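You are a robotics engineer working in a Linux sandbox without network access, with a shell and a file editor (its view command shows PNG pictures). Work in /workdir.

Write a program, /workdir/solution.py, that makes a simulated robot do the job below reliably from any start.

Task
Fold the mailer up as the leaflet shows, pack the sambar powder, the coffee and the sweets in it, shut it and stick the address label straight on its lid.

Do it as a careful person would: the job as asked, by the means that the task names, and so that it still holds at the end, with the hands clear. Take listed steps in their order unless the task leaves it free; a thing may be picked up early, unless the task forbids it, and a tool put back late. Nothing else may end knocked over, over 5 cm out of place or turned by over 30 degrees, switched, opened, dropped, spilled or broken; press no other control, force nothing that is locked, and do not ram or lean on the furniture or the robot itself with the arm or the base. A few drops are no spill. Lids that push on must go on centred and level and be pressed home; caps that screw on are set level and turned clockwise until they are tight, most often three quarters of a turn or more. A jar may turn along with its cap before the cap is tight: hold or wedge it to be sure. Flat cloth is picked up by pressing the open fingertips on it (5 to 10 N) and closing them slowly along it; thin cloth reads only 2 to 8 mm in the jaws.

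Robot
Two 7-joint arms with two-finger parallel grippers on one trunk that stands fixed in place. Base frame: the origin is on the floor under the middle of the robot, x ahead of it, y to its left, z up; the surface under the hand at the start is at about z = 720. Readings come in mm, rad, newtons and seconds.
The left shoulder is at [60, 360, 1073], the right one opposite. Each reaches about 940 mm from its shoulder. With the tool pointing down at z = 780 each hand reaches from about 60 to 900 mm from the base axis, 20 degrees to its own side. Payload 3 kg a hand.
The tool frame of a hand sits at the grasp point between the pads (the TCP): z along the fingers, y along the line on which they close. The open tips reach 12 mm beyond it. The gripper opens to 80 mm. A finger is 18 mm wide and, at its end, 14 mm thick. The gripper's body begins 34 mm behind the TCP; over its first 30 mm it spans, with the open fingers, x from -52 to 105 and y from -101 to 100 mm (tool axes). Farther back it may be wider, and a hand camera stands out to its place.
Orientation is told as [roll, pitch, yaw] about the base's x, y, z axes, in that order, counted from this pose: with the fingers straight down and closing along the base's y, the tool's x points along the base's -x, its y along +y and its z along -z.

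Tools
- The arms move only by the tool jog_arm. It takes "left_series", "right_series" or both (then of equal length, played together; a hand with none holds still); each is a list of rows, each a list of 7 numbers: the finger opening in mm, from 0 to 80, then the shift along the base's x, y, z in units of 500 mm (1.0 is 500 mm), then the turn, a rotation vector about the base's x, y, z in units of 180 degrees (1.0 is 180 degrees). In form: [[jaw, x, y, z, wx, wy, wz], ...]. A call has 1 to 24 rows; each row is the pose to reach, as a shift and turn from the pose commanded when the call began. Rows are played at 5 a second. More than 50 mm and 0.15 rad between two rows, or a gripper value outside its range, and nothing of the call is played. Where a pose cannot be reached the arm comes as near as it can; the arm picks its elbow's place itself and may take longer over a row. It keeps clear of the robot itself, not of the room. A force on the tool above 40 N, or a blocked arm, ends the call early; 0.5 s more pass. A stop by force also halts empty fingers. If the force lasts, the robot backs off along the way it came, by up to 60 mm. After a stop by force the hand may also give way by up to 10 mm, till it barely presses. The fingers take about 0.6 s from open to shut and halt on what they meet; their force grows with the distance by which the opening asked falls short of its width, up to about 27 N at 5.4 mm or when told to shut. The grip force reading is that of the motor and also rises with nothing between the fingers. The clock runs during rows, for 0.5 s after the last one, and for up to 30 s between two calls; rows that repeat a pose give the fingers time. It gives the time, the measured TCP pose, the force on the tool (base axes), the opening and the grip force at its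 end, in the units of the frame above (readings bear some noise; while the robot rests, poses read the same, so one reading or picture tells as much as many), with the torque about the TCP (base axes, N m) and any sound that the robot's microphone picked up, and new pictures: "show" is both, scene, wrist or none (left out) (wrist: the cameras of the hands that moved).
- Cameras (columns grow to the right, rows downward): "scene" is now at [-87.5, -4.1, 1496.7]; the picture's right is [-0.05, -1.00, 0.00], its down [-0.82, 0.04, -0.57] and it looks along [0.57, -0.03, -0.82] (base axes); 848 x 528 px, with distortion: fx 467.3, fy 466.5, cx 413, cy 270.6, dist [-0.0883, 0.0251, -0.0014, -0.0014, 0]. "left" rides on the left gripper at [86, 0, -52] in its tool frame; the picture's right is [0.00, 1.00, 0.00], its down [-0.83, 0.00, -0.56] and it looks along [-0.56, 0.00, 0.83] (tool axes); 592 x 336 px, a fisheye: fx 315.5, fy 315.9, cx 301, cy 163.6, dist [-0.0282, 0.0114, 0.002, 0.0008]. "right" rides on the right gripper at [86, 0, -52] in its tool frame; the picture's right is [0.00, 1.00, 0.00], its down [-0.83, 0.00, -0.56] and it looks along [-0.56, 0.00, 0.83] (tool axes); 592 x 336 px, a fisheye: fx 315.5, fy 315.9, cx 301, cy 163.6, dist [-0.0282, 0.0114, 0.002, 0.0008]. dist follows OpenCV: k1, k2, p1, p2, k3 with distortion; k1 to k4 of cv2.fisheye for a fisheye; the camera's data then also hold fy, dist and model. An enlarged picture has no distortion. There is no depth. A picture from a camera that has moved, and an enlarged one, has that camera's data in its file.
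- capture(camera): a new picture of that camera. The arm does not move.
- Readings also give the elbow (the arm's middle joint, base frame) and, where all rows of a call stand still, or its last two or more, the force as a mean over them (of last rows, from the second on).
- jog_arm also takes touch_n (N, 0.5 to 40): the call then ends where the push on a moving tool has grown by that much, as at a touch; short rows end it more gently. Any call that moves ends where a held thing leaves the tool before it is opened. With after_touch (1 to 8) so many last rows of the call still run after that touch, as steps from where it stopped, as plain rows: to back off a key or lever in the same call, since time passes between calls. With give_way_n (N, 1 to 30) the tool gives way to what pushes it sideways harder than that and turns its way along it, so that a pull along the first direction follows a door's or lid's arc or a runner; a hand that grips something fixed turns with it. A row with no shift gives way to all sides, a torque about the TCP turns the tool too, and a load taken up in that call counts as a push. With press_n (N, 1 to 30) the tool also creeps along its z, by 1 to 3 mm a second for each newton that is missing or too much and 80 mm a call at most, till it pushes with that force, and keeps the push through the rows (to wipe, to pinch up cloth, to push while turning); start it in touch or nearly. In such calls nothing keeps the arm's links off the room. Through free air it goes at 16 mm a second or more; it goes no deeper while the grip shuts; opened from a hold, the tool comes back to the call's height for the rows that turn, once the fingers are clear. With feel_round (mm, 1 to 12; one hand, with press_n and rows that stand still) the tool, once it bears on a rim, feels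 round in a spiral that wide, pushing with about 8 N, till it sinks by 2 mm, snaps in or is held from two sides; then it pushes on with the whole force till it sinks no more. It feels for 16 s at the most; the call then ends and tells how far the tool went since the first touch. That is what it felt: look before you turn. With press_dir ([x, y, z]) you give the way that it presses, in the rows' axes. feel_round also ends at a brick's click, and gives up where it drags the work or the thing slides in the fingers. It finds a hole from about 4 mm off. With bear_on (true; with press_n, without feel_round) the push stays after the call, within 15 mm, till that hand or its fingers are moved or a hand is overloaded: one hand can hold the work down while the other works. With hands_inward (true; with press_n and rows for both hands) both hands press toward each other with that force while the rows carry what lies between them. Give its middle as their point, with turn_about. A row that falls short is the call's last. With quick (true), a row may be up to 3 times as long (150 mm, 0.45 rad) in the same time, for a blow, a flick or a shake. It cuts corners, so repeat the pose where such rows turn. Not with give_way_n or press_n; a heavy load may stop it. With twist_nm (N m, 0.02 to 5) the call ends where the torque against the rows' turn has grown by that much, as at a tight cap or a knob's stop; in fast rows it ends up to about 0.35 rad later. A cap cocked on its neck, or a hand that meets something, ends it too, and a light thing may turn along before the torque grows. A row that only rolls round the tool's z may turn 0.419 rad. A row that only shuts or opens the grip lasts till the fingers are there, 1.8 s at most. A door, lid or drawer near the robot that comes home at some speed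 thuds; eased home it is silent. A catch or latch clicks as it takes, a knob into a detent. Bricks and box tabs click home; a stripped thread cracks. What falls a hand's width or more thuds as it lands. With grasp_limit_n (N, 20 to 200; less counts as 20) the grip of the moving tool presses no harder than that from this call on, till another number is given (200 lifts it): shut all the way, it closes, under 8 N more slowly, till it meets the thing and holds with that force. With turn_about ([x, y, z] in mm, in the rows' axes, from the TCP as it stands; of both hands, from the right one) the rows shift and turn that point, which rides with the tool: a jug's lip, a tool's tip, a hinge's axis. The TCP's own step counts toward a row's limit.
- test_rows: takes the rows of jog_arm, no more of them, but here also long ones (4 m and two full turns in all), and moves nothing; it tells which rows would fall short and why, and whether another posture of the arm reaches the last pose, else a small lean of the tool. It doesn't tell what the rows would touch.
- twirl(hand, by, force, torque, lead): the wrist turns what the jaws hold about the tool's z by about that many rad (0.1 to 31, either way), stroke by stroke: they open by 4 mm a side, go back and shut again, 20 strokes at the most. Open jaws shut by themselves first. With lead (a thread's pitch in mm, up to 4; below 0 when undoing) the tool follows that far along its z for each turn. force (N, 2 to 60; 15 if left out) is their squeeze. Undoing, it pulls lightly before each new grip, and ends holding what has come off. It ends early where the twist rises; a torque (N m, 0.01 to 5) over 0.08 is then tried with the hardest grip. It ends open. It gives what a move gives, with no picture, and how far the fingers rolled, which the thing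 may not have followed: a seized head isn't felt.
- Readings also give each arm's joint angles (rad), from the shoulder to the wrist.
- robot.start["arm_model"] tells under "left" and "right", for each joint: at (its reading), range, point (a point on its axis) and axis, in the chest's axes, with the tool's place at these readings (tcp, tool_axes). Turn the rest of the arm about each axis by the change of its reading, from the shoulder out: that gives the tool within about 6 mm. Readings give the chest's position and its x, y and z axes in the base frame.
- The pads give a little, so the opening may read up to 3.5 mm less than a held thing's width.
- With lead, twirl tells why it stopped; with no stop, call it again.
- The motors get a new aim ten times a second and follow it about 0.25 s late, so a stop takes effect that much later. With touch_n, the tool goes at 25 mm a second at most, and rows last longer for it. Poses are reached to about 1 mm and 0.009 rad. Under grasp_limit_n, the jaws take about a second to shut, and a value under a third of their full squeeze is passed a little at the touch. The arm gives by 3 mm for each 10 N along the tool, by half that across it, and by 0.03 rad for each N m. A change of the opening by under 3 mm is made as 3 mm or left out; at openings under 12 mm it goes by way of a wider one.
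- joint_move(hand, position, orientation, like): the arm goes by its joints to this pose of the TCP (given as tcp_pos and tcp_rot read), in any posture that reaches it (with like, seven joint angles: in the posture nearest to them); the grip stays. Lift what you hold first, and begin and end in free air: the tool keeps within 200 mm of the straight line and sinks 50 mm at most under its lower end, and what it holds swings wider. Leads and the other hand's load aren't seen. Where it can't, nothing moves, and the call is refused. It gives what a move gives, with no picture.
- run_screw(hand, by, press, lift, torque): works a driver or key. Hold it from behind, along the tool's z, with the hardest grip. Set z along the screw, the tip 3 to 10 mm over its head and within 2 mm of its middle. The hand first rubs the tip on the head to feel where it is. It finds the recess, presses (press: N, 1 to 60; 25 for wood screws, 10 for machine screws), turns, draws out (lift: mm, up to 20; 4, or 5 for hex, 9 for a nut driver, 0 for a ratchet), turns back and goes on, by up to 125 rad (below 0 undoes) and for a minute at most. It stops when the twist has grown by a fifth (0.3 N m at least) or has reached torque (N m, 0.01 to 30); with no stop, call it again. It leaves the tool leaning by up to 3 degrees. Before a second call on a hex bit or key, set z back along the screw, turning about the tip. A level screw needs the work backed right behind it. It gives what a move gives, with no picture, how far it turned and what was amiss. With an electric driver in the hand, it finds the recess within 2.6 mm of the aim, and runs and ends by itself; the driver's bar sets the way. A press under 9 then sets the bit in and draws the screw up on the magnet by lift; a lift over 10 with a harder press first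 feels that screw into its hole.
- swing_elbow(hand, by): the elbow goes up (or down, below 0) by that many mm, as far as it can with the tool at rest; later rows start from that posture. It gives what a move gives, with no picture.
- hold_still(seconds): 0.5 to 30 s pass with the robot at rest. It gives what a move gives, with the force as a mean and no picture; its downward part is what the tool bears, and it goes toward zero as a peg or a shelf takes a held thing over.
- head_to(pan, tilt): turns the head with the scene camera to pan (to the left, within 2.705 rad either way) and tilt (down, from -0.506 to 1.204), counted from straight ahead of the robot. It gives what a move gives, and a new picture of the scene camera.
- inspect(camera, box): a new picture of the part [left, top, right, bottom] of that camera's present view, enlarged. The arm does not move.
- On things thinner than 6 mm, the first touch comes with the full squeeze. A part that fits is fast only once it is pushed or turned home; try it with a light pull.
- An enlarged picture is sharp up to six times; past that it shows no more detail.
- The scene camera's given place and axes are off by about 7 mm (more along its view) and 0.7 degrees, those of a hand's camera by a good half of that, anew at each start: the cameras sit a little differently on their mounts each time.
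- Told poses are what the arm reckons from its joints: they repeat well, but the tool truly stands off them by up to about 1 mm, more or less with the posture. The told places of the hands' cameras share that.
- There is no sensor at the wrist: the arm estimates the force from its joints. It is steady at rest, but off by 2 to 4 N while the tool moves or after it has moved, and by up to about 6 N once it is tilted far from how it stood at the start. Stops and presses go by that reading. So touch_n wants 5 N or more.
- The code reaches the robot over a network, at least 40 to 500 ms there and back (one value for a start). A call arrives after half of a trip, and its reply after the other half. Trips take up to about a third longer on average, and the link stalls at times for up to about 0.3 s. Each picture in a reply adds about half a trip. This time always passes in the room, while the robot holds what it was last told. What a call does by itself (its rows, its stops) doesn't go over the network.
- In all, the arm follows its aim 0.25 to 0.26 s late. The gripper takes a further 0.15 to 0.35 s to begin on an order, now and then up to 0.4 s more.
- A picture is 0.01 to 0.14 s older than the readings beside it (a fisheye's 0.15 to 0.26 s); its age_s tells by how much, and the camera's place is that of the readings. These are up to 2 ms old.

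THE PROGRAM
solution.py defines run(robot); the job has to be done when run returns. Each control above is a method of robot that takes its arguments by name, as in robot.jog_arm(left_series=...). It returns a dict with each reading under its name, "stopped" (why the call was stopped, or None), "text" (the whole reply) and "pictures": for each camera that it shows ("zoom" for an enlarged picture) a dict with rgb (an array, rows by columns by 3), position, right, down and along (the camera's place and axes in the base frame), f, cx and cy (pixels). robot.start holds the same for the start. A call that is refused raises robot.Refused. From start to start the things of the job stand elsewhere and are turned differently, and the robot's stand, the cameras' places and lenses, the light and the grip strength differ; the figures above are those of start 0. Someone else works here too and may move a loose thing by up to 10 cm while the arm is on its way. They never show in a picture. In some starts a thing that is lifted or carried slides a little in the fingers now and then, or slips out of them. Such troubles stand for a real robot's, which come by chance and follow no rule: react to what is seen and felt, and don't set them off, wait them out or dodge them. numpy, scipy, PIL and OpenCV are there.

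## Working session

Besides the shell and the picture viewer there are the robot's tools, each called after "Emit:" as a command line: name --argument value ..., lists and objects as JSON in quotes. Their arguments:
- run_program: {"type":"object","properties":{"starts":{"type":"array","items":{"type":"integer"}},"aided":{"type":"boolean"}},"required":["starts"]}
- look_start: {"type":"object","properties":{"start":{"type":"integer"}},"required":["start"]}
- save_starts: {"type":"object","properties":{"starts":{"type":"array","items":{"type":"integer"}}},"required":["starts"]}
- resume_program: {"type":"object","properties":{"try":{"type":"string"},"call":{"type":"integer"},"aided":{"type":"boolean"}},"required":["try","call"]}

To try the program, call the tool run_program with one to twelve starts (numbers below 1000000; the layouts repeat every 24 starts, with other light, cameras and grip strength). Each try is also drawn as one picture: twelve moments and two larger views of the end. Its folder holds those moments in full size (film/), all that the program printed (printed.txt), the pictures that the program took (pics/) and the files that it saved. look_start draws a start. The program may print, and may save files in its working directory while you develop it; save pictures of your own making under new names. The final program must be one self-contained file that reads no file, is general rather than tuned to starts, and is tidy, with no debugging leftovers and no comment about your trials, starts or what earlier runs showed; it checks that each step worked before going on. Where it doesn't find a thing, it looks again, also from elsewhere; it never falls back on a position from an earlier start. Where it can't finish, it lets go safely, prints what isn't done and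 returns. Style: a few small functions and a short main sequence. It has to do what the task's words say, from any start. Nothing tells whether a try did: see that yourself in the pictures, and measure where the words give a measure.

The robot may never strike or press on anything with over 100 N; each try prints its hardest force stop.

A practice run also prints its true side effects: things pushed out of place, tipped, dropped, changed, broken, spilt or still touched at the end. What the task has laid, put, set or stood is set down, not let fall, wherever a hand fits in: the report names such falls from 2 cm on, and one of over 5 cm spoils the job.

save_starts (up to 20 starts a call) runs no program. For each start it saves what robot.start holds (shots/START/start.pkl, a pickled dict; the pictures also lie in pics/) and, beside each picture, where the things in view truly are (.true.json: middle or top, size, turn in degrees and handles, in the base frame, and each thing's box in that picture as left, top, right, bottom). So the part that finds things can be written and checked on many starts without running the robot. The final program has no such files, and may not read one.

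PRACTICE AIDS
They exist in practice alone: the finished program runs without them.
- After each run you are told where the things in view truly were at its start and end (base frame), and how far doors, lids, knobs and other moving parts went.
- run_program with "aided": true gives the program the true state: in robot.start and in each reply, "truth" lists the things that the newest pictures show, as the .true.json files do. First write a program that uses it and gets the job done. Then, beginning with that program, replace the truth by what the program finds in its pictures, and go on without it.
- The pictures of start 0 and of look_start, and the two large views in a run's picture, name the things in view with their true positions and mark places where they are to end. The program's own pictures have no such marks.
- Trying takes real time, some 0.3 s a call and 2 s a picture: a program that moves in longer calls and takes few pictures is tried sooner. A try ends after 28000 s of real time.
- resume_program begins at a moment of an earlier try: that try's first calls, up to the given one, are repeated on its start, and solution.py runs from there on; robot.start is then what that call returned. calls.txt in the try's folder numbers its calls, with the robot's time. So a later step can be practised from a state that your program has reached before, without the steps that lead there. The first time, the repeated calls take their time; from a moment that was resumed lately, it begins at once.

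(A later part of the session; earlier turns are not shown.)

Emit:
run_program --starts '[1,2,6,11]' --aided true

```text
start 1: the program ran to its end; ended at 58 s after 28 calls; force stops 0; side effects: parcel is still touched; picture: runs/045_start1/film.png
truly, at the start (base frame, mm): mailer middle [436.0, -112.0, 721.0], turned -79.0 degrees; sambar powder middle [531.0, 346.0, 738.0], turned -160.0 degrees; mailer inside top [440.0, -112.0, 723.0], turned -79.0 degrees; coffee middle [566.0, 268.0, 738.0], turned -156.0 degrees; sweets middle [601.0, 191.0, 738.0], turned -152.0 degrees; address label middle [531.0, -443.0, 795.0], turned -75.0 degrees; mailer right lid wing middle [629.0, -183.0, 721.0], turned to 0.0 degrees (shut 90.0, open 0.0); mailer right back ear middle [544.0, -207.0, 721.0], turned to 0.0 degrees (shut 90.0, open 0.0); mailer lid middle [608.0, -78.0, 721.0], turned to -0.0 degrees (shut 90.0, open 0.0); mailer tuck flap middle [690.0, -61.0, 721.0], turned to -0.0 degrees (shut 90.0, open 0.0); mailer back wall middle [523.0, -95.0, 721.0], turned to -0.0 degrees (shut 90.0, open 0.0); mailer right outer wall middle [462.0, -238.0, 721.0], turned to -0.0 degrees (shut 90.0, open 0.0); mailer right wall top middle [469.0, -275.0, 721.0], turned to 0.0 degrees (shut 90.0, open 0.0); label feeder middle [571.0, -433.0, 757.0], turned -75.0 degrees; mailer right inner wall middle [477.0, -311.0, 721.0], turned to 0.0 degrees (shut 90.0, open 0.0); parcel goods board middle [566.0, 268.0, 724.0], turned -156.0 degrees
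truly, at the end (base frame, mm): mailer middle [441.0, -112.0, 721.0], turned -78.0 degrees; sambar powder middle [531.0, 346.0, 738.0], turned -160.0 degrees; mailer inside top [445.0, -111.0, 723.0], turned -78.0 degrees; coffee middle [566.0, 268.0, 738.0], turned -156.0 degrees; sweets middle [601.0, 191.0, 738.0], turned -152.0 degrees; address label middle [531.0, -443.0, 795.0], turned -75.0 degrees; mailer back wall middle [527.0, -94.0, 721.0], turned to 0.0 degrees (shut 90.0, open 0.0); mailer front wall middle [381.0, -125.0, 755.0], turned to 78.9 degrees (shut 90.0, open 0.0); mailer right front ear middle [406.0, -236.0, 754.0], turned to 0.0 degrees (shut 90.0, open 0.0); mailer right back ear middle [550.0, -205.0, 722.0], turned to 0.0 degrees (shut 90.0, open 0.0); mailer right outer wall middle [468.0, -237.0, 722.0], turned to 0.1 degrees (shut 90.0, open 0.0); mailer left back ear middle [502.0, 17.0, 722.0], turned to 0.0 degrees (shut 90.0, open 0.0); mailer lid middle [612.0, -75.0, 721.0], turned to -0.0 degrees (shut 90.0, open 0.0); mailer left outer wall middle [414.0, 13.0, 722.0], turned to 0.1 degrees (shut 90.0, open 0.0); mailer left front ear middle [358.0, -14.0, 754.0], turned to 0.0 degrees (shut 90.0, open 0.0); mailer right wall top middle [476.0, -274.0, 722.0], turned to -0.0 degrees (shut 90.0, open 0.0)
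truly, parts that move: mailer right lid wing turns from 90 (shut) to 0 (open) degrees: 0 at the start, 0 to 0 on the way, 0 at the end; mailer right back ear turns from 90 (shut) to 0 (open) degrees: 0 at the start, 0 to 0 on the way, 0 at the end; mailer lid turns from 90 (shut) to 0 (open) degrees: -0 at the start, -0 to -0 on the way, -0 at the end; mailer tuck flap turns from 90 (shut) to 0 (open) degrees: -0 at the start, -0 to -0 on the way, -0 at the end; mailer back wall turns from 90 (shut) to 0 (open) degrees: -0 at the start, -0 to -0 on the way, 0 at the end; mailer right outer wall turns from 90 (shut) to 0 (open) degrees: -0 at the start, -0 to 0.1 on the way, 0.1 at the end; mailer right wall top turns from 90 (shut) to 0 (open) degrees: 0 at the start, 0 to 0 on the way, -0 at the end; mailer right inner wall turns from 90 (shut) to 0 (open) degrees: 0 at the start, 0 to 0 on the way, 0 at the end

start 2: the program ran to its end; ended at 54 s after 28 calls; force stops 0; side effects: parcel is still touched; parcel back is still touched; picture: runs/045_start2/film.png
truly, at the start (base frame, mm): mailer middle [481.0, 63.0, 721.0], turned -83.0 degrees; sambar powder middle [364.0, 361.0, 738.0], turned 4.0 degrees; mailer inside top [485.0, 63.0, 723.0], turned -83.0 degrees; coffee middle [353.0, 446.0, 738.0], turned 8.0 degrees; sweets middle [342.0, 530.0, 738.0], turned 12.0 degrees; address label middle [490.0, -301.0, 795.0], turned -78.0 degrees; mailer back wall middle [569.0, 73.0, 721.0], turned to -0.0 degrees (shut 90.0, open 0.0); mailer right back ear middle [581.0, -40.0, 721.0], turned to 0.0 degrees (shut 90.0, open 0.0); mailer right outer wall middle [496.0, -64.0, 721.0], turned to -0.0 degrees (shut 90.0, open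 0.0); mailer lid middle [655.0, 83.0, 721.0], turned to -0.0 degrees (shut 90.0, open 0.0); mailer right lid wing middle [667.0, -24.0, 721.0], turned to 0.0 degrees (shut 90.0, open 0.0); parcel goods board middle [353.0, 446.0, 724.0], turned 8.0 degrees; mailer right wall top middle [500.0, -102.0, 721.0], turned to 0.0 degrees (shut 90.0, open 0.0); mailer left back ear middle [554.0, 186.0, 721.0], turned to 0.0 degrees (shut 90.0, open 0.0); mailer front wall middle [393.0, 53.0, 721.0], turned to 0.0 degrees (shut 90.0, open 0.0); mailer right front ear middle [408.0, -60.0, 721.0], turned to -0.0 degrees (shut 90.0, open 0.0)
truly, at the end (base frame, mm): mailer middle [486.0, 63.0, 721.0], turned -83.0 degrees; sambar powder middle [364.0, 361.0, 738.0], turned 4.0 degrees; mailer inside top [490.0, 63.0, 723.0], turned -83.0 degrees; coffee middle [353.0, 446.0, 738.0], turned 8.0 degrees; sweets middle [342.0, 530.0, 738.0], turned 12.0 degrees; address label middle [490.0, -301.0, 795.0], turned -78.0 degrees; mailer back wall middle [574.0, 74.0, 721.0], turned to 0.0 degrees (shut 90.0, open 0.0); mailer front wall middle [426.0, 55.0, 755.0], turned to 79.0 degrees (shut 90.0, open 0.0); mailer right front ear middle [440.0, -58.0, 754.0], turned to 0.0 degrees (shut 90.0, open 0.0); mailer right back ear middle [586.0, -39.0, 722.0], turned to 0.0 degrees (shut 90.0, open 0.0); mailer right outer wall middle [501.0, -64.0, 722.0], turned to 0.0 degrees (shut 90.0, open 0.0); mailer left back ear middle [558.0, 187.0, 722.0], turned to 0.0 degrees (shut 90.0, open 0.0); mailer lid middle [660.0, 84.0, 721.0], turned to -0.0 degrees (shut 90.0, open 0.0); mailer left outer wall middle [470.0, 190.0, 722.0], turned to 0.0 degrees (shut 90.0, open 0.0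); mailer right wall top middle [506.0, -102.0, 722.0], turned to -0.0 degrees (shut 90.0, open 0.0); mailer left front ear middle [412.0, 168.0, 754.0], turned to 0.0 degrees (shut 90.0, open 0.0)
truly, parts that move: mailer back wall turns from 90 (shut) to 0 (open) degrees: -0 at the start, -0 to -0 on the way, 0 at the end; mailer right back ear turns from 90 (shut) to 0 (open) degrees: 0 at the start, 0 to 0 on the way, 0 at the end; mailer right outer wall turns from 90 (shut) to 0 (open) degrees: -0 at the start, -0 to 0.1 on the way, 0 at the end; mailer lid turns from 90 (shut) to 0 (open) degrees: -0 at the start, -0 to -0 on the way, -0 at the end; mailer right lid wing turns from 90 (shut) to 0 (open) degrees: 0 at the start, 0 to 0 on the way, 0 at the end; mailer right wall top turns from 90 (shut) to 0 (open) degrees: 0 at the start, 0 to 0 on the way, -0 at the end; mailer left back ear turns from 90 (shut) to 0 (open) degrees: 0 at the start, 0 to 0 on the way, 0 at the end; mailer front wall turns from 90 (shut) to 0 (open) degrees: 0 at the start, 0 to 133.5 on the way, 79 at the end

start 6: the program ran to its end; ended at 60 s after 28 calls; force stops 0; side effects: parcel is still touched; parcel back is still touched; picture: runs/045_start6/film.png
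truly, at the start (base frame, mm): mailer middle [501.0, 95.0, 721.0], turned -117.0 degrees; sambar powder middle [498.0, 450.0, 738.0], turned -65.0 degrees; mailer inside top [504.0, 93.0, 723.0], turned -117.0 degrees; coffee middle [573.0, 491.0, 738.0], turned -61.0 degrees; sweets middle [647.0, 532.0, 738.0], turned -57.0 degrees; address label middle [356.0, -292.0, 795.0], turned -71.0 degrees; mailer back wall middle [580.0, 55.0, 721.0], turned to -0.0 degrees (shut 90.0, open 0.0); mailer right back ear middle [527.0, -46.0, 721.0], turned to 0.0 degrees (shut 90.0, open 0.0); mailer right outer wall middle [443.0, -19.0, 721.0], turned to -0.0 degrees (shut 90.0, open 0.0); mailer left front ear middle [474.0, 236.0, 721.0], turned to -0.0 degrees (shut 90.0, open 0.0); mailer right wall top middle [426.0, -53.0, 721.0], turned to 0.0 degrees (shut 90.0, open 0.0); mailer lid middle [657.0, 16.0, 721.0], turned to -0.0 degrees (shut 90.0, open 0.0); mailer front wall middle [422.0, 135.0, 721.0], turned to 0.0 degrees (shut 90.0, open 0.0); mailer right lid wing middle [609.0, -80.0, 721.0], turned to 0.0 degrees (shut 90.0, open 0.0); mailer right front ear middle [372.0, 33.0, 721.0], turned to -0.0 degrees (shut 90.0, open 0.0); parcel goods board middle [573.0, 491.0, 724.0], turned -61.0 degrees
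truly, at the end (base frame, mm): mailer middle [505.0, 93.0, 721.0], turned -116.0 degrees; sambar powder middle [498.0, 450.0, 738.0], turned -65.0 degrees; mailer inside top [508.0, 91.0, 723.0], turned -116.0 degrees; coffee middle [573.0, 491.0, 738.0], turned -61.0 degrees; sweets middle [647.0, 532.0, 738.0], turned -57.0 degrees; mailer back wall middle [584.0, 54.0, 721.0], turned to 0.0 degrees (shut 90.0, open 0.0); mailer front wall middle [451.0, 120.0, 755.0], turned to 79.6 degrees (shut 90.0, open 0.0); mailer right front ear middle [400.0, 18.0, 754.0], turned to -0.2 degrees (shut 90.0, open 0.0); mailer right back ear middle [532.0, -47.0, 722.0], turned to 0.0 degrees (shut 90.0, open 0.0); mailer right outer wall middle [448.0, -22.0, 721.0], turned to 0.0 degrees (shut 90.0, open 0.0); mailer left back ear middle [633.0, 157.0, 722.0], turned to 0.0 degrees (shut 90.0, open 0.0); mailer lid middle [662.0, 16.0, 721.0], turned to -0.0 degrees (shut 90.0, open 0.0); mailer left outer wall middle [561.0, 208.0, 722.0], turned to 0.0 degrees (shut 90.0, open 0.0); mailer right wall top middle [431.0, -55.0, 722.0], turned to 0.0 degrees (shut 90.0, open 0.0); mailer left front ear middle [501.0, 222.0, 754.0], turned to -0.2 degrees (shut 90.0, open 0.0); mailer right lid wing middle [614.0, -81.0, 722.0], turned to 0.0 degrees (shut 90.0, open 0.0)
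truly, parts that move: mailer back wall turns from 90 (shut) to 0 (open) degrees: -0 at the start, -0 to -0 on the way, 0 at the end; mailer right back ear turns from 90 (shut) to 0 (open) degrees: 0 at the start, 0 to 0 on the way, 0 at the end; mailer right outer wall turns from 90 (shut) to 0 (open) degrees: -0 at the start, -0 to 0.1 on the way, 0 at the end; mailer left front ear turns from 90 (shut) to 0 (open) degrees: -0 at the start, -0.2 to -0 on the way, -0.2 at the end; mailer right wall top turns from 90 (shut) to 0 (open) degrees: 0 at the start, 0 to 0 on the way, 0 at the end; mailer lid turns from 90 (shut) to 0 (open) degrees: -0 at the start, -0 to -0 on the way, -0 at the end; mailer front wall turns from 90 (shut) to 0 (open) degrees: 0 at the start, 0 to 134.3 on the way, 79.6 at the end; mailer right lid wing turns from 90 (shut) to 0 (open) degrees: 0 at the start, 0 to 0 on the way, 0 at the end

start 11: the program ran to its end; ended at 24 s after 9 calls; force stops 1, the hardest at 40 N; side effects: parcel is still touched; picture: runs/045_start11/film.png
truly, at the start (base frame, mm): mailer middle [465.0, 82.0, 721.0], turned -70.0 degrees; sambar powder middle [569.0, 499.0, 738.0], turned 116.0 degrees; mailer inside top [468.0, 83.0, 723.0], turned -70.0 degrees; coffee middle [496.0, 456.0, 738.0], turned 120.0 degrees; sweets middle [422.0, 414.0, 738.0], turned 124.0 degrees; address label middle [451.0, -233.0, 795.0], turned -107.0 degrees; mailer right back ear middle [585.0, 4.0, 721.0], turned to 0.0 degrees (shut 90.0, open 0.0); mailer right lid wing middle [666.0, 39.0, 721.0], turned to 0.0 degrees (shut 90.0, open 0.0); mailer right outer wall middle [508.0, -39.0, 721.0], turned to -0.0 degrees (shut 90.0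, open 0.0); mailer right wall top middle [521.0, -75.0, 721.0], turned to 0.0 degrees (shut 90.0, open 0.0); mailer back wall middle [548.0, 111.0, 721.0], turned to -0.0 degrees (shut 90.0, open 0.0); mailer lid middle [630.0, 141.0, 721.0], turned to -0.0 degrees (shut 90.0, open 0.0); parcel goods board middle [496.0, 456.0, 724.0], turned 120.0 degrees; mailer right inner wall middle [533.0, -110.0, 721.0], turned to 0.0 degrees (shut 90.0, open 0.0); mailer left inner wall middle [396.0, 273.0, 721.0], turned to 0.0 degrees (shut 90.0, open 0.0); mailer tuck flap middle [708.0, 169.0, 721.0], turned to -0.0 degrees (shut 90.0, open 0.0)
truly, at the end (base frame, mm): mailer middle [472.0, 84.0, 721.0], turned -69.0 degrees; sambar powder middle [569.0, 499.0, 738.0], turned 116.0 degrees; mailer inside top [476.0, 86.0, 723.0], turned -69.0 degrees; coffee middle [496.0, 456.0, 738.0], turned 120.0 degrees; sweets middle [422.0, 414.0, 738.0], turned 124.0 degrees; address label middle [451.0, -233.0, 795.0], turned -107.0 degrees; mailer back wall middle [555.0, 116.0, 721.0], turned to -0.0 degrees (shut 90.0, open 0.0); mailer front wall middle [390.0, 53.0, 726.0], turned to 6.7 degrees (shut 90.0, open 0.0); mailer right front ear middle [431.0, -53.0, 725.0], turned to 0.0 degrees (shut 90.0, open 0.0); mailer right back ear middle [594.0, 9.0, 722.0], turned to 0.0 degrees (shut 90.0, open 0.0); mailer right outer wall middle [517.0, -35.0, 722.0], turned to 0.0 degrees (shut 90.0, open 0.0); mailer left back ear middle [513.0, 222.0, 722.0], turned to 0.0 degrees (shut 90.0, open 0.0); mailer lid middle [636.0, 147.0, 722.0], turned to 0.1 degrees (shut 90.0, open 0.0); mailer left outer wall middle [426.0, 204.0, 722.0], turned to 0.0 degrees (shut 90.0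, open 0.0); mailer right wall top middle [531.0, -71.0, 722.0], turned to 0.0 degrees (shut 90.0, open 0.0); mailer right lid wing middle [674.0, 46.0, 722.0], turned to 0.0 degrees (shut 90.0, open 0.0)
truly, parts that move: mailer right back ear turns from 90 (shut) to 0 (open) degrees: 0 at the start, 0 to 0 on the way, 0 at the end; mailer right lid wing turns from 90 (shut) to 0 (open) degrees: 0 at the start, 0 to 0 on the way, 0 at the end; mailer right outer wall turns from 90 (shut) to 0 (open) degrees: -0 at the start, -0 to -0 on the way, 0 at the end; mailer right wall top turns from 90 (shut) to 0 (open) degrees: 0 at the start, 0 to 0 on the way, 0 at the end; mailer back wall turns from 90 (shut) to 0 (open) degrees: -0 at the start, -0 to -0 on the way, -0 at the end; mailer lid turns from 90 (shut) to 0 (open) degrees: -0 at the start, -0 to 0.1 on the way, 0.1 at the end; mailer right inner wall turns from 90 (shut) to 0 (open) degrees: 0 at the start, 0 to 0 on the way, 0 at the end; mailer left inner wall turns from 90 (shut) to 0 (open) degrees: 0 at the start, 0 to 0 on the way, 0 at the end
aborted
```

```bash
cd /workdir; for d in $(ls -d runs/* | tail -4); do echo $d; cat $d/log.txt | sed 's/|l p([^|]*e(/|l e(/; s/ g[0-9.]*//g; s/mailer.*//' | grep -v press; done
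```

```text
runs/045_start1
clock 1401.3769121170044
[7] preload: t=18.7 |l e(0.7 1.8 6.7) F(0.6 0.4 15.1) |r p(48 -133 14) e(-0.2 -2.9 2.3) F(-0.0 -7.9 7.1)
[9] lifted: t=24.7 |l e(0.7 3.8 6.5) F(-0.3 3.2 15.2) |r p(49 -93 74) e(0.1 -2.1 0.9) F(1.6 -6.6 5.5)
   [10] truth: FW=62, 
   [12] truth: FW=28, 
[15] swept 0: t=34.8 |l e(0.7 3.8 6.5) F(-0.4 2.6 13.8) |r p(50 -35 46) e(-0.1 -0.3 1.1) F(-1.2 -0.4 2.3)
   [16] truth: FW=133, 
   [18] truth: FW=67, 
[19] swept 3: t=39.5 |l e(0.7 3.8 6.5) F(-0.9 2.4 14.2) |r p(50 -35 46) e(-0.4 -0.5 1.1) F(-1.2 -1.3 2.7)
   [20] truth: FW=133, 
   [23] truth: FW=76, 
[24] swept 7: t=47.7 |l e(0.7 3.8 6.5) F(-0.7 2.3 14.2) |r p(49 -35 45) e(-0.6 -0.5 0.4) F(0.3 0.1 1.7)
   [25] truth: FW=133, 
   [28] truth: FW=79, 
clock 1529.562594652176
runs/045_start11
clock 1400.9680211544037
[7] preload: t=19.2 |l e(0.3 3.0 6.0) F(-4.3 2.1 13.7) |r p(49 -132 14) e(0.2 -2.5 2.2) F(1.3 -12.6 6.8)
[8] lifted: t=23.1 |l e(-0.0 4.5 6.2) F(-2.3 -0.3 -0.5) |r p(49 -124 42) e(0.0 0.0 0.0) F(1.2 -1.8 -0.8) STOP row 12 (left hand): passed its limit at 40 N (the readings are from after the stop)
   [9] truth: FW=7, 
runs/045_start2
clock 1401.955845117569
[7] preload: t=17.5 |l e(0.1 2.9 7.0) F(0.5 -3.1 17.2) |r p(49 -133 14) e(0.5 -2.7 2.7) F(2.0 -10.8 9.9)
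[9] lifted: t=23.4 |l e(-0.1 4.8 7.1) F(2.7 1.9 15.6) |r p(50 -92 74) e(1.5 -0.7 1.9) F(3.7 -7.3 4.9)
   [10] truth: FW=63, 
   [12] truth: FW=28, 
[15] swept 0: t=32.6 |l e(-0.2 4.7 7.1) F(2.9 0.9 16.0) |r p(50 -35 46) e(0.1 -0.0 0.8) F(0.6 -3.9 1.1)
   [16] truth: FW=133, 
   [18] truth: FW=67, 
[19] swept 3: t=36.9 |l e(-0.1 4.6 7.1) F(2.5 1.1 16.3) |r p(50 -35 46) e(-0.2 -0.1 0.8) F(0.7 -4.8 2.9)
   [20] truth: FW=134, 
   [23] truth: FW=76, 
[24] swept 7: t=44.7 |l e(-0.1 4.6 7.1) F(4.0 1.1 15.0) |r p(50 -35 46) e(0.0 -0.4 0.9) F(0.9 -3.4 1.8)
   [25] truth: FW=133, 
   [28] truth: FW=79, 
clock 1537.6821990013123
runs/045_start6
clock 1400.9328668117523
[7] preload: t=19.5 |l e(-0.6 3.3 6.7) F(-0.2 -3.2 16.6) |r p(48 -132 14) e(0.0 -2.4 2.5) F(3.0 -7.6 5.9)
[9] lifted: t=25.9 |l e(-0.9 4.6 6.8) F(-0.1 0.7 14.3) |r p(49 -93 74) e(0.4 -2.1 1.6) F(1.7 -6.5 5.1)
   [10] truth: FW=62, 
   [12] truth: FW=29, 
[15] swept 0: t=35.6 |l e(-0.8 4.5 6.8) F(-0.1 0.4 14.7) |r p(50 -34 46) e(-0.2 0.6 1.1) F(-1.7 -1.5 3.6)
   [16] truth: FW=134, 
   [18] truth: FW=69, 
[19] swept 3: t=40.8 |l e(-0.7 4.4 6.8) F(0.3 0.7 14.0) |r p(49 -34 45) e(-0.5 0.8 0.6) F(-1.2 -2.7 1.6)
   [20] truth: FW=134, 
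   [23] truth: FW=78, 
[24] swept 7: t=49.8 |l e(-0.7 4.4 6.8) F(0.3 0.5 14.5) |r p(49 -34 46) e(-0.5 0.6 0.8) F(-0.4 -1.2 1.5)
   [25] truth: FW=134, 
   [28] truth: FW=80, 
clock 1543.9659097194672
```

```bash
cd /workdir; ls; ls runs 2>/dev/null | tail -20; cat lib0.py
```

```text
e.py
e1.py
e10.py
e11.py
e12.py
e13.py
e14.py
e15.py
e16.py
e17.py
e18.py
e19.py
e2.py
e20.py
e21.py
e22.py
e23.py
e24.py
e25.py
e3.py
e4.py
e5.py
e6.py
e7.py
e8.py
e9.py
lg
lib0.py
log.txt
mk.py
mv.py
pics
runs
shots
solution.py
start0
tools.py
top.py
v
x0.py
x1.py
x2.py
x3.py
034_start5
035_start5
036_start5
037_start5
038_start5
039_start5
040_start5
041_start5
042_start5
043_start5
044_start0
044_start1
044_start11
044_start2
044_start6
044_start9
045_start1
045_start11
045_start2
045_start6
import numpy as np, json, cv2
from scipy.spatial.transform import Rotation as Rot
RESUME=None
LOG=open('log.txt','w')
def log(*a):
    print(*a,file=LOG,flush=True)
DOWN=np.diag([-1.,1.,-1.])
def unit(a):
    a=np.asarray(a,float); return a/np.linalg.norm(a)
def axes(z,x):
    z=unit(z); x=np.asarray(x,float); x=unit(x-z*(x@z)); return np.column_stack([x,np.cross(z,x),z])
def rot(axis,deg): return Rot.from_rotvec(unit(axis)*np.radians(deg)).as_matrix()
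def split(h,p,R):
    """swing vector and twist (unwrapped into the wrist's range) of a tool orientation"""
    z=R[:,2]; c=np.cross([0,0,-1.],z); n=np.linalg.norm(c)
    sw=c/n*np.arctan2(n,-z[2]) if n>1e-9 else np.zeros(3)
    Q=Rot.from_rotvec(-sw).as_matrix()@R@DOWN
    sg=1 if h=='left' else -1
    w=p-207*z
    mid=np.arctan2(w[1]-360*sg,w[0]-60)-sg*np.pi/4
    return np.r_[sw,(np.arctan2(Q[1,0],Q[0,0])-mid+np.pi)%(2*np.pi)-np.pi+mid]
def join(a): return (Rot.from_rotvec(a[:3])*Rot.from_rotvec([0,0,a[3]])).as_matrix()@DOWN
class Frame:
    def __init__(s,x,y,yaw,z=720.):
        s.o=np.array([x,y,z],float); s.yaw=yaw; s.R=rot([0,0,1],yaw)
    def p(s,*q): return s.o+s.R@np.array(q if len(q)==3 else q[0],float)
    def inv(s,p): return s.R.T@(np.asarray(p,float)-s.o)
class Bot:
    def __init__(s,robot):
        s.r=robot; s.last=robot.start; s.cmd={}; s.n=0; s.M=None; s.verbose=True; s.parts={}
        for h in('left','right'):
            s.sync(h); s.cmd[h][2]=float(np.clip(s.last[h+'_finger_gap'],0,80))
        s.states={}
        if RESUME:
            s.n=RESUME['n']
            for h in('left','right'): s.cmd[h]=[np.array(RESUME[h][0]),np.array(RESUME[h][1]),RESUME[h][2]]
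            if RESUME.get('M'): s.M=Frame(*RESUME['M'])
    def save(s):
        st={h:[s.cmd[h][0].tolist(),s.cmd[h][1].tolist(),float(s.cmd[h][2])] for h in s.cmd}
        st['n']=s.n; st['M']=[s.M.o[0],s.M.o[1],s.M.yaw] if s.M else None
        st['q']={h:list(s.last[h+'_joint angles']) for h in s.cmd}; st['elbow']={h:list(s.last[h+'_elbow']) for h in s.cmd}
        with open('states.txt','a') as f: print(json.dumps(st),file=f)
    def pose(s,h):
        return np.array(s.last[h+'_tcp_pos'],float),Rot.from_euler('xyz',s.last[h+'_tcp_rot']).as_matrix()@DOWN
    def sync(s,h):
        p,R=s.pose(h); j=s.cmd[h][2] if h in s.cmd else 80; s.cmd[h]=[p,R,j]
    def note(s,r):
        s.n+=1
        if 'left_tcp_pos' in r: s.last=r
        for t in r.get('truth') or []: s.parts[t['name']]=t
        return r
    def rep(s,tag,hands=('left','right')):
        o=f"[{s.n}] {tag}: t={s.last['t']}"
        for h in hands:
            p,R=s.pose(h); f=np.array(s.last[h+'_force'])
            e=p-s.cmd[h][0]
            if s.M: p=s.M.inv(p); f=s.M.R.T@f; e=s.M.R.T@e
            ea=np.degrees(Rot.from_matrix(R@s.cmd[h][1].T).magnitude())
            fm=lambda a,n=0:' '.join(f'{x:.{n}f}' for x in a)
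            o+=f" |{h[0]} p({fm(p)}) e({fm(e,1)}) F({fm(f,1)}) g{s.last[h+'_finger_gap']:.1f}"
        if s.last.get('stopped'): o+=' STOP '+str(s.last['stopped']).split(';')[0].replace('stopped in ','').replace('the force on the tool ','')[:90]
        std=('stopped in','stops so far','t:','left_','right_','left joints','right joints','chest','head')
        extra=[l for l in s.last['text'].split('\n') if not l.startswith(std)]
        if extra: o+=' || '+' / '.join(extra).replace('hand out of reach, approached as far as the arm can','SHORT')[:200]
        log(o)
    def go(s,left=None,right=None,step=40.,turn=0.14,tag='',strict=True,**kw):
        """left/right: lists of (p,R,jaw) waypoints, None entries keep the value; equal length if both"""
        paths={h:(w if isinstance(w,list) else [w]) for h,w in(('left',left),('right',right)) if w is not None}
        n=max(len(w) for w in paths.values())
        cur={h:list(s.cmd[h]) for h in paths}; rows={h:[] for h in paths}
        for i in range(n):
            tgt={}; k=1; ends={}
            for h,w in paths.items():
                t=list(w[min(i,len(w)-1)])+[None]*3
                t=[cur[h][j] if t[j] is None else t[j] for j in range(3)]; t[0]=np.asarray(t[0],float); tgt[h]=t
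                a=Rot.from_matrix(t[1]@cur[h][1].T).magnitude()
                ends[h]=None
                if a>0.8:
                    ends[h]=(split(h,*cur[h][:2]),split(h,*t[:2])); d=ends[h][1]-ends[h][0]
                    a=np.hypot(np.linalg.norm(d[:3]),d[3])*1.0+0.35*min(np.linalg.norm(d[:3]),abs(d[3]))
                k=max(k,int(np.ceil(np.linalg.norm(t[0]-cur[h][0])/step-1e-6)),int(np.ceil(a/turn-1e-6)))
            for h,t in tgt.items():
                rv=Rot.from_matrix(t[1]@cur[h][1].T).as_rotvec()
                for j in range(1,k+1):
                    f=j/k
                    rows[h].append([cur[h][0]+f*(t[0]-cur[h][0]),Rot.from_rotvec(rv*f).as_matrix()@cur[h][1] if ends[h] is None else join(ends[h][0]*(1-f)+ends[h][1]*f),cur[h][2]+f*(t[2]-cur[h][2])])
                cur[h]=t
        N=len(next(iter(rows.values()))); per=int(np.ceil(N/np.ceil(N/21)))
        show=kw.pop('show',None)
        for a in range(0,N,per):
            args={}
            for h in rows:
                p0,R0,_=s.cmd[h]
                args[h+'_series']=[[float(np.clip(j,0,80)),*map(float,(p-p0)/500),*map(float,Rot.from_matrix(R@R0.T).as_rotvec()/np.pi)] for p,R,j in rows[h][a:a+per]]
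            if show and a+per>=N: args['show']=show
            r=s.note(s.r.jog_arm(**args,**kw))
            for h in rows:
                s.cmd[h]=list(rows[h][a:a+per][-1])
            if r['stopped'] or 'out of reach' in r['text']:
                for h in rows: s.sync(h)
                s.save(); break
            s.save()
        if s.verbose and (tag or r["stopped"] or "out of reach" in r["text"]): s.rep(tag)
        if strict and ('out of reach' in r['text'] or 'blocked' in str(r['stopped']) or 'passed its limit' in str(r['stopped'])):
            s.shot(); raise SystemExit
        return r
    def zoom(s,P,half=60,cam='scene'):
        if not hasattr(s,'cam'):
            s.cam=s.r.start['pictures'].get('scene') or s.shot()['pictures']['scene']
        pic=s.cam
        d=np.asarray(P,float)-pic['position']; z=d@pic['along']
        c=np.array([pic['f']*(d@pic['right'])/z+pic['cx'],pic['f']*(d@pic['down'])/z+pic['cy']])
        box=[max(0,c[0]-half*1.6),max(0,c[1]-half),min(848,c[0]+half*1.6),min(528,c[1]+half)]
        r=s.note(s.r.inspect(camera=cam,box=[int(b) for b in box])); s.angles(r); return r
    def shot(s,cam='scene'):
        r=s.note(s.r.capture(camera=cam)); s.angles(r); return r
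    def angles(s,r):
        s.save()
        T=r.get('truth') or []
        ab=lambda n:''.join(w[0] for w in n.split()[1:]).upper() if len(n.split())>2 and 'tuck' not in n else n.split()[1]
        o=sorted(f"{ab(t['name'])}={t['now']:.0f}" for t in T if 'now' in t and (abs(t['now'])>0.6 or ab(t['name']) in getattr(s,'watch',())))
        o+=[f"{t['name']} {t['centre']} yaw {t['yaw']} tilt {t['tilt']}" for t in T if t['name'] in('mailer',)]
        log(f'   [{s.n}] truth:',', '.join(o))
def truth_frame(r):
    t=[t for t in r['truth'] if t['name']=='mailer'][0]
    return Frame(t['centre'][0],t['centre'][1],t['yaw'])
class Ex(Bot):
    """experiment helpers in the mailer frame"""
    def T(s,u,v,z,R,j=0,off=(0,0,12.4)):
        R=s.M.R@R
        return (s.M.p(u,v,z)-R@np.array(off,float),R,j)
    def peek(s,u=0,v=0,half=60): return s.zoom(s.M.p(u,v,30),half)

def lean(d,a,roll=0):
    """tool whose top leans by a degrees toward the horizontal direction d, camera on the other side"""
    d=unit([d[0],d[1],0]); t=np.radians(a); up=np.array([0,0,1.])
    return axes(-np.sin(t)*d-np.cos(t)*up,-np.cos(t)*d+np.sin(t)*up)@rot([1,0,0],roll)
def tips(j):
    return np.array([[x,s*(j/2+y),12.4] for x in(-9,9) for s in(-1,1) for y in(0,13.5)])
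def low(R,j):
    """tool-frame offset straight below the tip centre, at the height of the lowest tip corner"""
    c=np.array([0,0,12.4]); z=((tips(j)-c)@R.T)[:,2].min()
    return c+R.T@np.array([0,0,z])

def run(robot):
    try: main(robot)
    except SystemExit: print('aborted')
```

```bash
cd /workdir; cat x0.py x1.py
```

```text
Z=np.array([0,0,1.])
Rz=lambda a:rot([0,0,1],a)
R0=lean([0,1],0)
def tilt(d,a,R=R0):
    """R with its top leaning by a degrees toward the horizontal direction d"""
    return rot([-d[1],d[0],0],a)@R
def corner(R,d,j=0):
    """the tip corner that leads when moving against d"""
    P=np.array([[x,y*(j/2+13.5),12.4] for x in(-9,9) for y in(-1,1)])
    k=(P@R.T)@np.array([d[0],d[1],0.]); return P[k<k.min()+0.01].mean(0)
def edge(b,H,d,a,r,R,off,j=0,back=0):
    """waypoint with the tool point off on the outer face of a flap hinged at H, turned up by a"""
    t=np.radians(a); d=np.array([d[0],d[1],0.]); e=d*np.cos(t)+Z*np.sin(t); n=d*np.sin(t)-Z*np.cos(t)
    return b.T(*(np.array([H[0],H[1],1.5])+r*e+(1.5+back)*n),R,j,off)
def still(b,h,n=5): return {h:[(None,None,None)]*n}
def press(b,h,u,v,R,j,z=3,depth=6,top=50,slow=4):
    o=low(R,j)
    b.go(**{h:b.T(u,v,z+top,R,j,o)})
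    b.go(**{h:b.T(u,v,z+slow,R,j,o)},step=15)
    b.go(**{h:b.T(u,v,z-depth,R,j,o)},step=1.5,tag='press')
def lift(b,h,dz=60):
    b.go(**{h:[(b.cmd[h][0]+[0,0,k],None,None) for k in(4,8,12,dz)]})
def pry(b,h,H,d,L,top,R,pre=3.5,slide=6,rate=4,bow=0):
    E=corner(R,d); H=np.array(H,float); d=np.array(d,float)
    b.go(**{h:edge(b,H,d,0,L+8,R,E,back=-50)})
    b.go(**{h:edge(b,H,d,0,L+8,R,E,back=-3)},step=15)
    b.go(**{h:edge(b,H,d,0,L+8,R,E,back=0.3)},step=1.5)
    b.go(**{h:edge(b,H-d*slide*0.4,d,0,L-pre,R,E,back=0.3)},step=1.5,tag='preload')
    A=np.linspace(0,top,int(np.radians(top)*L/rate)+1)[1:]
    b.go(**{h:[edge(b,H-d*slide*(0.4+0.6*min(1,a/top*2)),d,a,L-pre-bow*a/top,R,E) for a in A]},tag='lifted')
    if bow: b.peek(0,100,100)
    b.go(**{h:[edge(b,H,d,top,L+k,R,E) for k in(-4,0,4,8,25)]})
def frame(b,r):
    b.M=truth_frame(r); return b.M
def between(A,B,f): 
    d=(B.yaw-A.yaw+180)%360-180
    return Frame(*(A.o+f*(B.o-A.o))[:2],A.yaw+f*d)
def drag(b,goal):
    R=Rz(25)@R0; T=b.T; S={'left':-115,'right':115}
    both=lambda z:{h:T(u,0,z,R) for h,u in S.items()}
    b.go(**both(200)); b.go(**both(8),step=25); b.go(**both(-1),step=1.5,tag='down')
    A=b.M; n=int(max(np.linalg.norm(goal.o-A.o)/10,abs(goal.yaw-A.yaw)/3))+1; W={'left':[],'right':[]}
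    for k in range(1,n+1):
        b.M=between(A,goal,k/n)
        for h,w in both(-1).items(): W[h].append(w)
    b.go(**W,tag='dragged')
    b.go(**{h:[both(z)[h] for z in(3,7,12,40)] for h in S})
def pinch(b,h,u,R=None):
    R=Rz(90 if h=='right' else -90)@R0 if R is None else R
    b.go(**{h:b.T(u,-58,120,R,50)}); b.go(**{h:b.T(u,-56,42,R,50)},step=15)
    b.go(**{h:[b.T(u,-55,42,R,j) for j in(30,15,0,0,0)]},tag='pinched')
def slide(b,h,goal):
    A=b.M; p,R,j=b.cmd[h]; p=A.inv(p); R=A.R.T@R
    n=int(max(np.linalg.norm(goal.o-A.o)/15,abs(goal.yaw-A.yaw)/4))+1; W=[]
    for k in range(1,n+1):
        b.M=between(A,goal,k/n); W.append((b.M.p(p),b.M.R@R,j))
    b.go(**{h:W},tag='slid')
def unpinch(b,h):
    b.go(**{h:[(None,None,j) for j in(20,45,45,45)]}); b.go(**{h:(b.cmd[h][0]+[0,0,80],None,None)})
def sweep(b,h,H,d,L,a0,top,ln,hold=30):
    E=corner(R0,d)
    arc=lambda a,r=L-18:edge(b,H,d,a,r,tilt(d,ln(a)),E)
    k=np.degrees(18/L)
    b.go(**{h:[arc(max(a0-k,8),L+25),arc(max(a0-k,8),L+4)]},step=20)
    st=min(5,np.degrees(12/L))
    b.go(**{h:[arc(a0-k+2*k*f,L+4-22*f) for f in np.linspace(0.15,1,7)]+[arc(a) for a in np.arange(a0+k+st,top-4,st)]+[arc(top-3),arc(top)]},tag='swept')
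    b.peek(0,0,100)
    b.note(b.r.hold_still(seconds=hold))
    b.go(**{h:[arc(a) for a in np.arange(top-5,64,-7)]})
def finger_pts(up,j=0):
    return np.array([[x,y*(j/2+13.5+0.31*k),12.4-k] for x in(-9,9) for y in(-1,1) for k in(0,up)])
def peg(b,H,d,a,r,R,up=0,j=0,back=0):
    """waypoint at which the fingers, up to `up` mm from their tips, touch the flap's outer face"""
    t=np.radians(a); n=np.array([d[0],d[1],0.])*np.sin(t)-Z*np.cos(t); c=np.array([0,0,12.4])
    return edge(b,H,d,a,r,R,c,j,back-((finger_pts(up,j)-c)@R.T@n).min())
def ramp(b,H,d,L,a,ln,ov,R=R0,out=0):
    """fingers leaning ln outward carry the flap's end at angle a, their tips ov mm down from it"""
    d3=np.array([d[0],d[1],0.]); R=tilt(d,ln,R); t=np.radians(max(a,90-ln))
    p,R,j=edge(b,H,d,a,L,R,corner(tilt(d,-ln,R),d))
    return p+b.M.R@(d3*out-ov*(d3*np.cos(t)+Z*np.sin(t))),R,j
def touch(b,H,d,L,a,R,ov,out=0):
    """closed fingers' leading edge on the flap's outer side, reaching ov past its edge"""
    d3=np.array([d[0],d[1],0.]); t=np.radians(a)
    e=d3*np.cos(t)+Z*np.sin(t); n=d3*np.sin(t)-Z*np.cos(t)
    C=np.array([[x,y*13.5,12.4] for x in(-9,9) for y in(-1,1)])
    m=n if a>80 else d3
    k=(C@R.T)@m; c=C[k<k.min()+0.01].mean(0)
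    up=R@unit([0,0.31*np.sign(c[1]),-1])
    way=up if up@n<0 else e
    P=np.array([H[0],H[1],1.5])+L*e+1.5*n-ov*way+d3*out
    return b.T(*P,R,0,c)
def zipgo(b,plans,**kw):
    return b.go(**plans,**kw)
def crease(b,flaps,L,top,ln,lift=65,slide=3,pre=3.5,ov=15,rest=27):
    """flaps: {hand:(H,d,R)}"""
    def each(f): return {h:f(np.array(H,float),np.array(d,float),R,corner(R,d)) for h,(H,d,R) in flaps.items()}
    b.go(**each(lambda H,d,R,E:edge(b,H,d,0,L+8,R,E,back=-60)))
    b.go(**each(lambda H,d,R,E:edge(b,H,d,0,L+8,R,E,back=-3)),step=15)
    b.go(**each(lambda H,d,R,E:[edge(b,H,d,0,L+8,R,E,back=0.3),edge(b,H-d*slide*0.4,d,0,L-pre,R,E,back=0.3)]),step=1.5,tag='preload')
    A=np.linspace(0,lift,int(np.radians(lift)*L/4)+1)[1:]
    b.go(**each(lambda H,d,R,E:[edge(b,H-d*slide*(0.4+0.6*min(1,a/lift*2)),d,a,L-pre,R,E) for a in A]),tag='lifted')
    b.go(**each(lambda H,d,R,E:[edge(b,H,d,lift,L+k,R,E) for k in(-4,0,4,10)]+[touch(b,H,d,L,rest,tilt(d,10,R),-35,14),touch(b,H,d,L,rest,tilt(d,10,R),ov,14)]),step=15)
    b.peek(0,200,70)
    arc=lambda a,out=0:each(lambda H,d,R,E:touch(b,H-d*slide,d,L,a,tilt(d,ln(a),R),ov,out))
    W=[arc(rest,o) for o in(8,4,1,-1)]+[arc(a,-max(0,2-(a-rest)/20)) for a in np.linspace(rest,top,int((top-rest)/6)+1)[1:]]
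    b.go(**{h:[w[h] for w in W] for h in flaps},tag='swept')
    return arc
def arcs(b,arc,A,**kw):
    W=[arc(a) for a in A]; return b.go(**{h:[w[h] for w in W] for h in W[0]},**kw)
def chain(b,u,th,ph,t,j=0,r=24):
    e=lambda a:np.array([0,np.cos(np.radians(a)),np.sin(np.radians(a))])
    P=np.array([u,54,1.5])+68.3*e(th)+104.5*e(th+ph)+r*e(th+ph+t)
    return b.T(*P,tilt((0,1),90-th-ph-t,Rz(90)@R0),j)
def dense(K,step=5):
    K=np.array(K,float); W=[]
    for a,c in zip(K,K[1:]):
        n=int(np.abs(c-a).max()/step)+1; W+=[a+(c-a)*k/n for k in range(1,n+1)]
    return W
def wings(b):
    T=b.T
    arc=crease(b,{'right':((81.3,184),(1,0),Rz(110)@R0),'left':((-81.3,184),(-1,0),Rz(-70)@R0)},61.7,158,lambda a:np.interp(a,[50,110],[10,25]),slide=0,pre=3)
    b.peek(0,200,70)
    b.note(b.r.hold_still(seconds=20))
    arcs(b,arc,np.arange(150,70,-8))
    b.go(right=T(220,200,150,Rz(110)@R0),left=T(-220,200,150,Rz(-70)@R0))
def backwall(b,t0=88,back=-100):
    T=b.T; u=-15
    press(b,'left',-165,0,tilt((-1,0),15,Rz(-90)@R0),70,depth=9,top=120)
    b.go(right=chain(b,u,0,0,t0,50,r=110)); b.go(right=chain(b,u,0,0,t0,50),step=15)
    b.go(right=[chain(b,u,0,0,t0,j) for j in(30,15,0,0,0)],tag='pinched')
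    b.go(right=[chain(b,u,*k) for k in dense([(0,0,t0),(0,0,t0-22),(15,-24,t0-18),(30,-40,t0-13)],4)],tag='tent')
    b.peek(0,100,90)
    b.go(right=[chain(b,u,*k) for k in dense([(30,-40,t0-13),(50,-50,80),(80,back*0.65,80)])],tag='80')
    b.peek(0,100,90)
    b.go(right=[chain(b,u,*k) for k in dense([(80,back*0.65,80),(138,back,80)])],tag='138')
    b.peek(0,100,90)
    b.note(b.r.hold_still(seconds=25))
    b.go(right=[chain(b,u,*k) for k in dense([(138,back,80),(82,back*0.55,85)],7)],tag='82')
    b.go(right=[(None,None,j) for j in(15,30,30,30)]+[chain(b,u,82,back*0.55,85,30,r=100)])
def hook(b,u,th,ph,t,l,ov,j=70,out=0):
    """open jaws leaning l outward, the rear finger's inner side on the tuck's edge"""
    e=lambda a:np.array([0,np.cos(np.radians(a)),np.sin(np.radians(a))])
    P=np.array([u,54+out,1.5])+68.3*e(th)+104.5*e(th+ph)+64.2*e(th+ph+t)
    return b.T(*P,tilt((0,1),l,Rz(90)@R0),j,(0,-j/2,12.4-ov))
```

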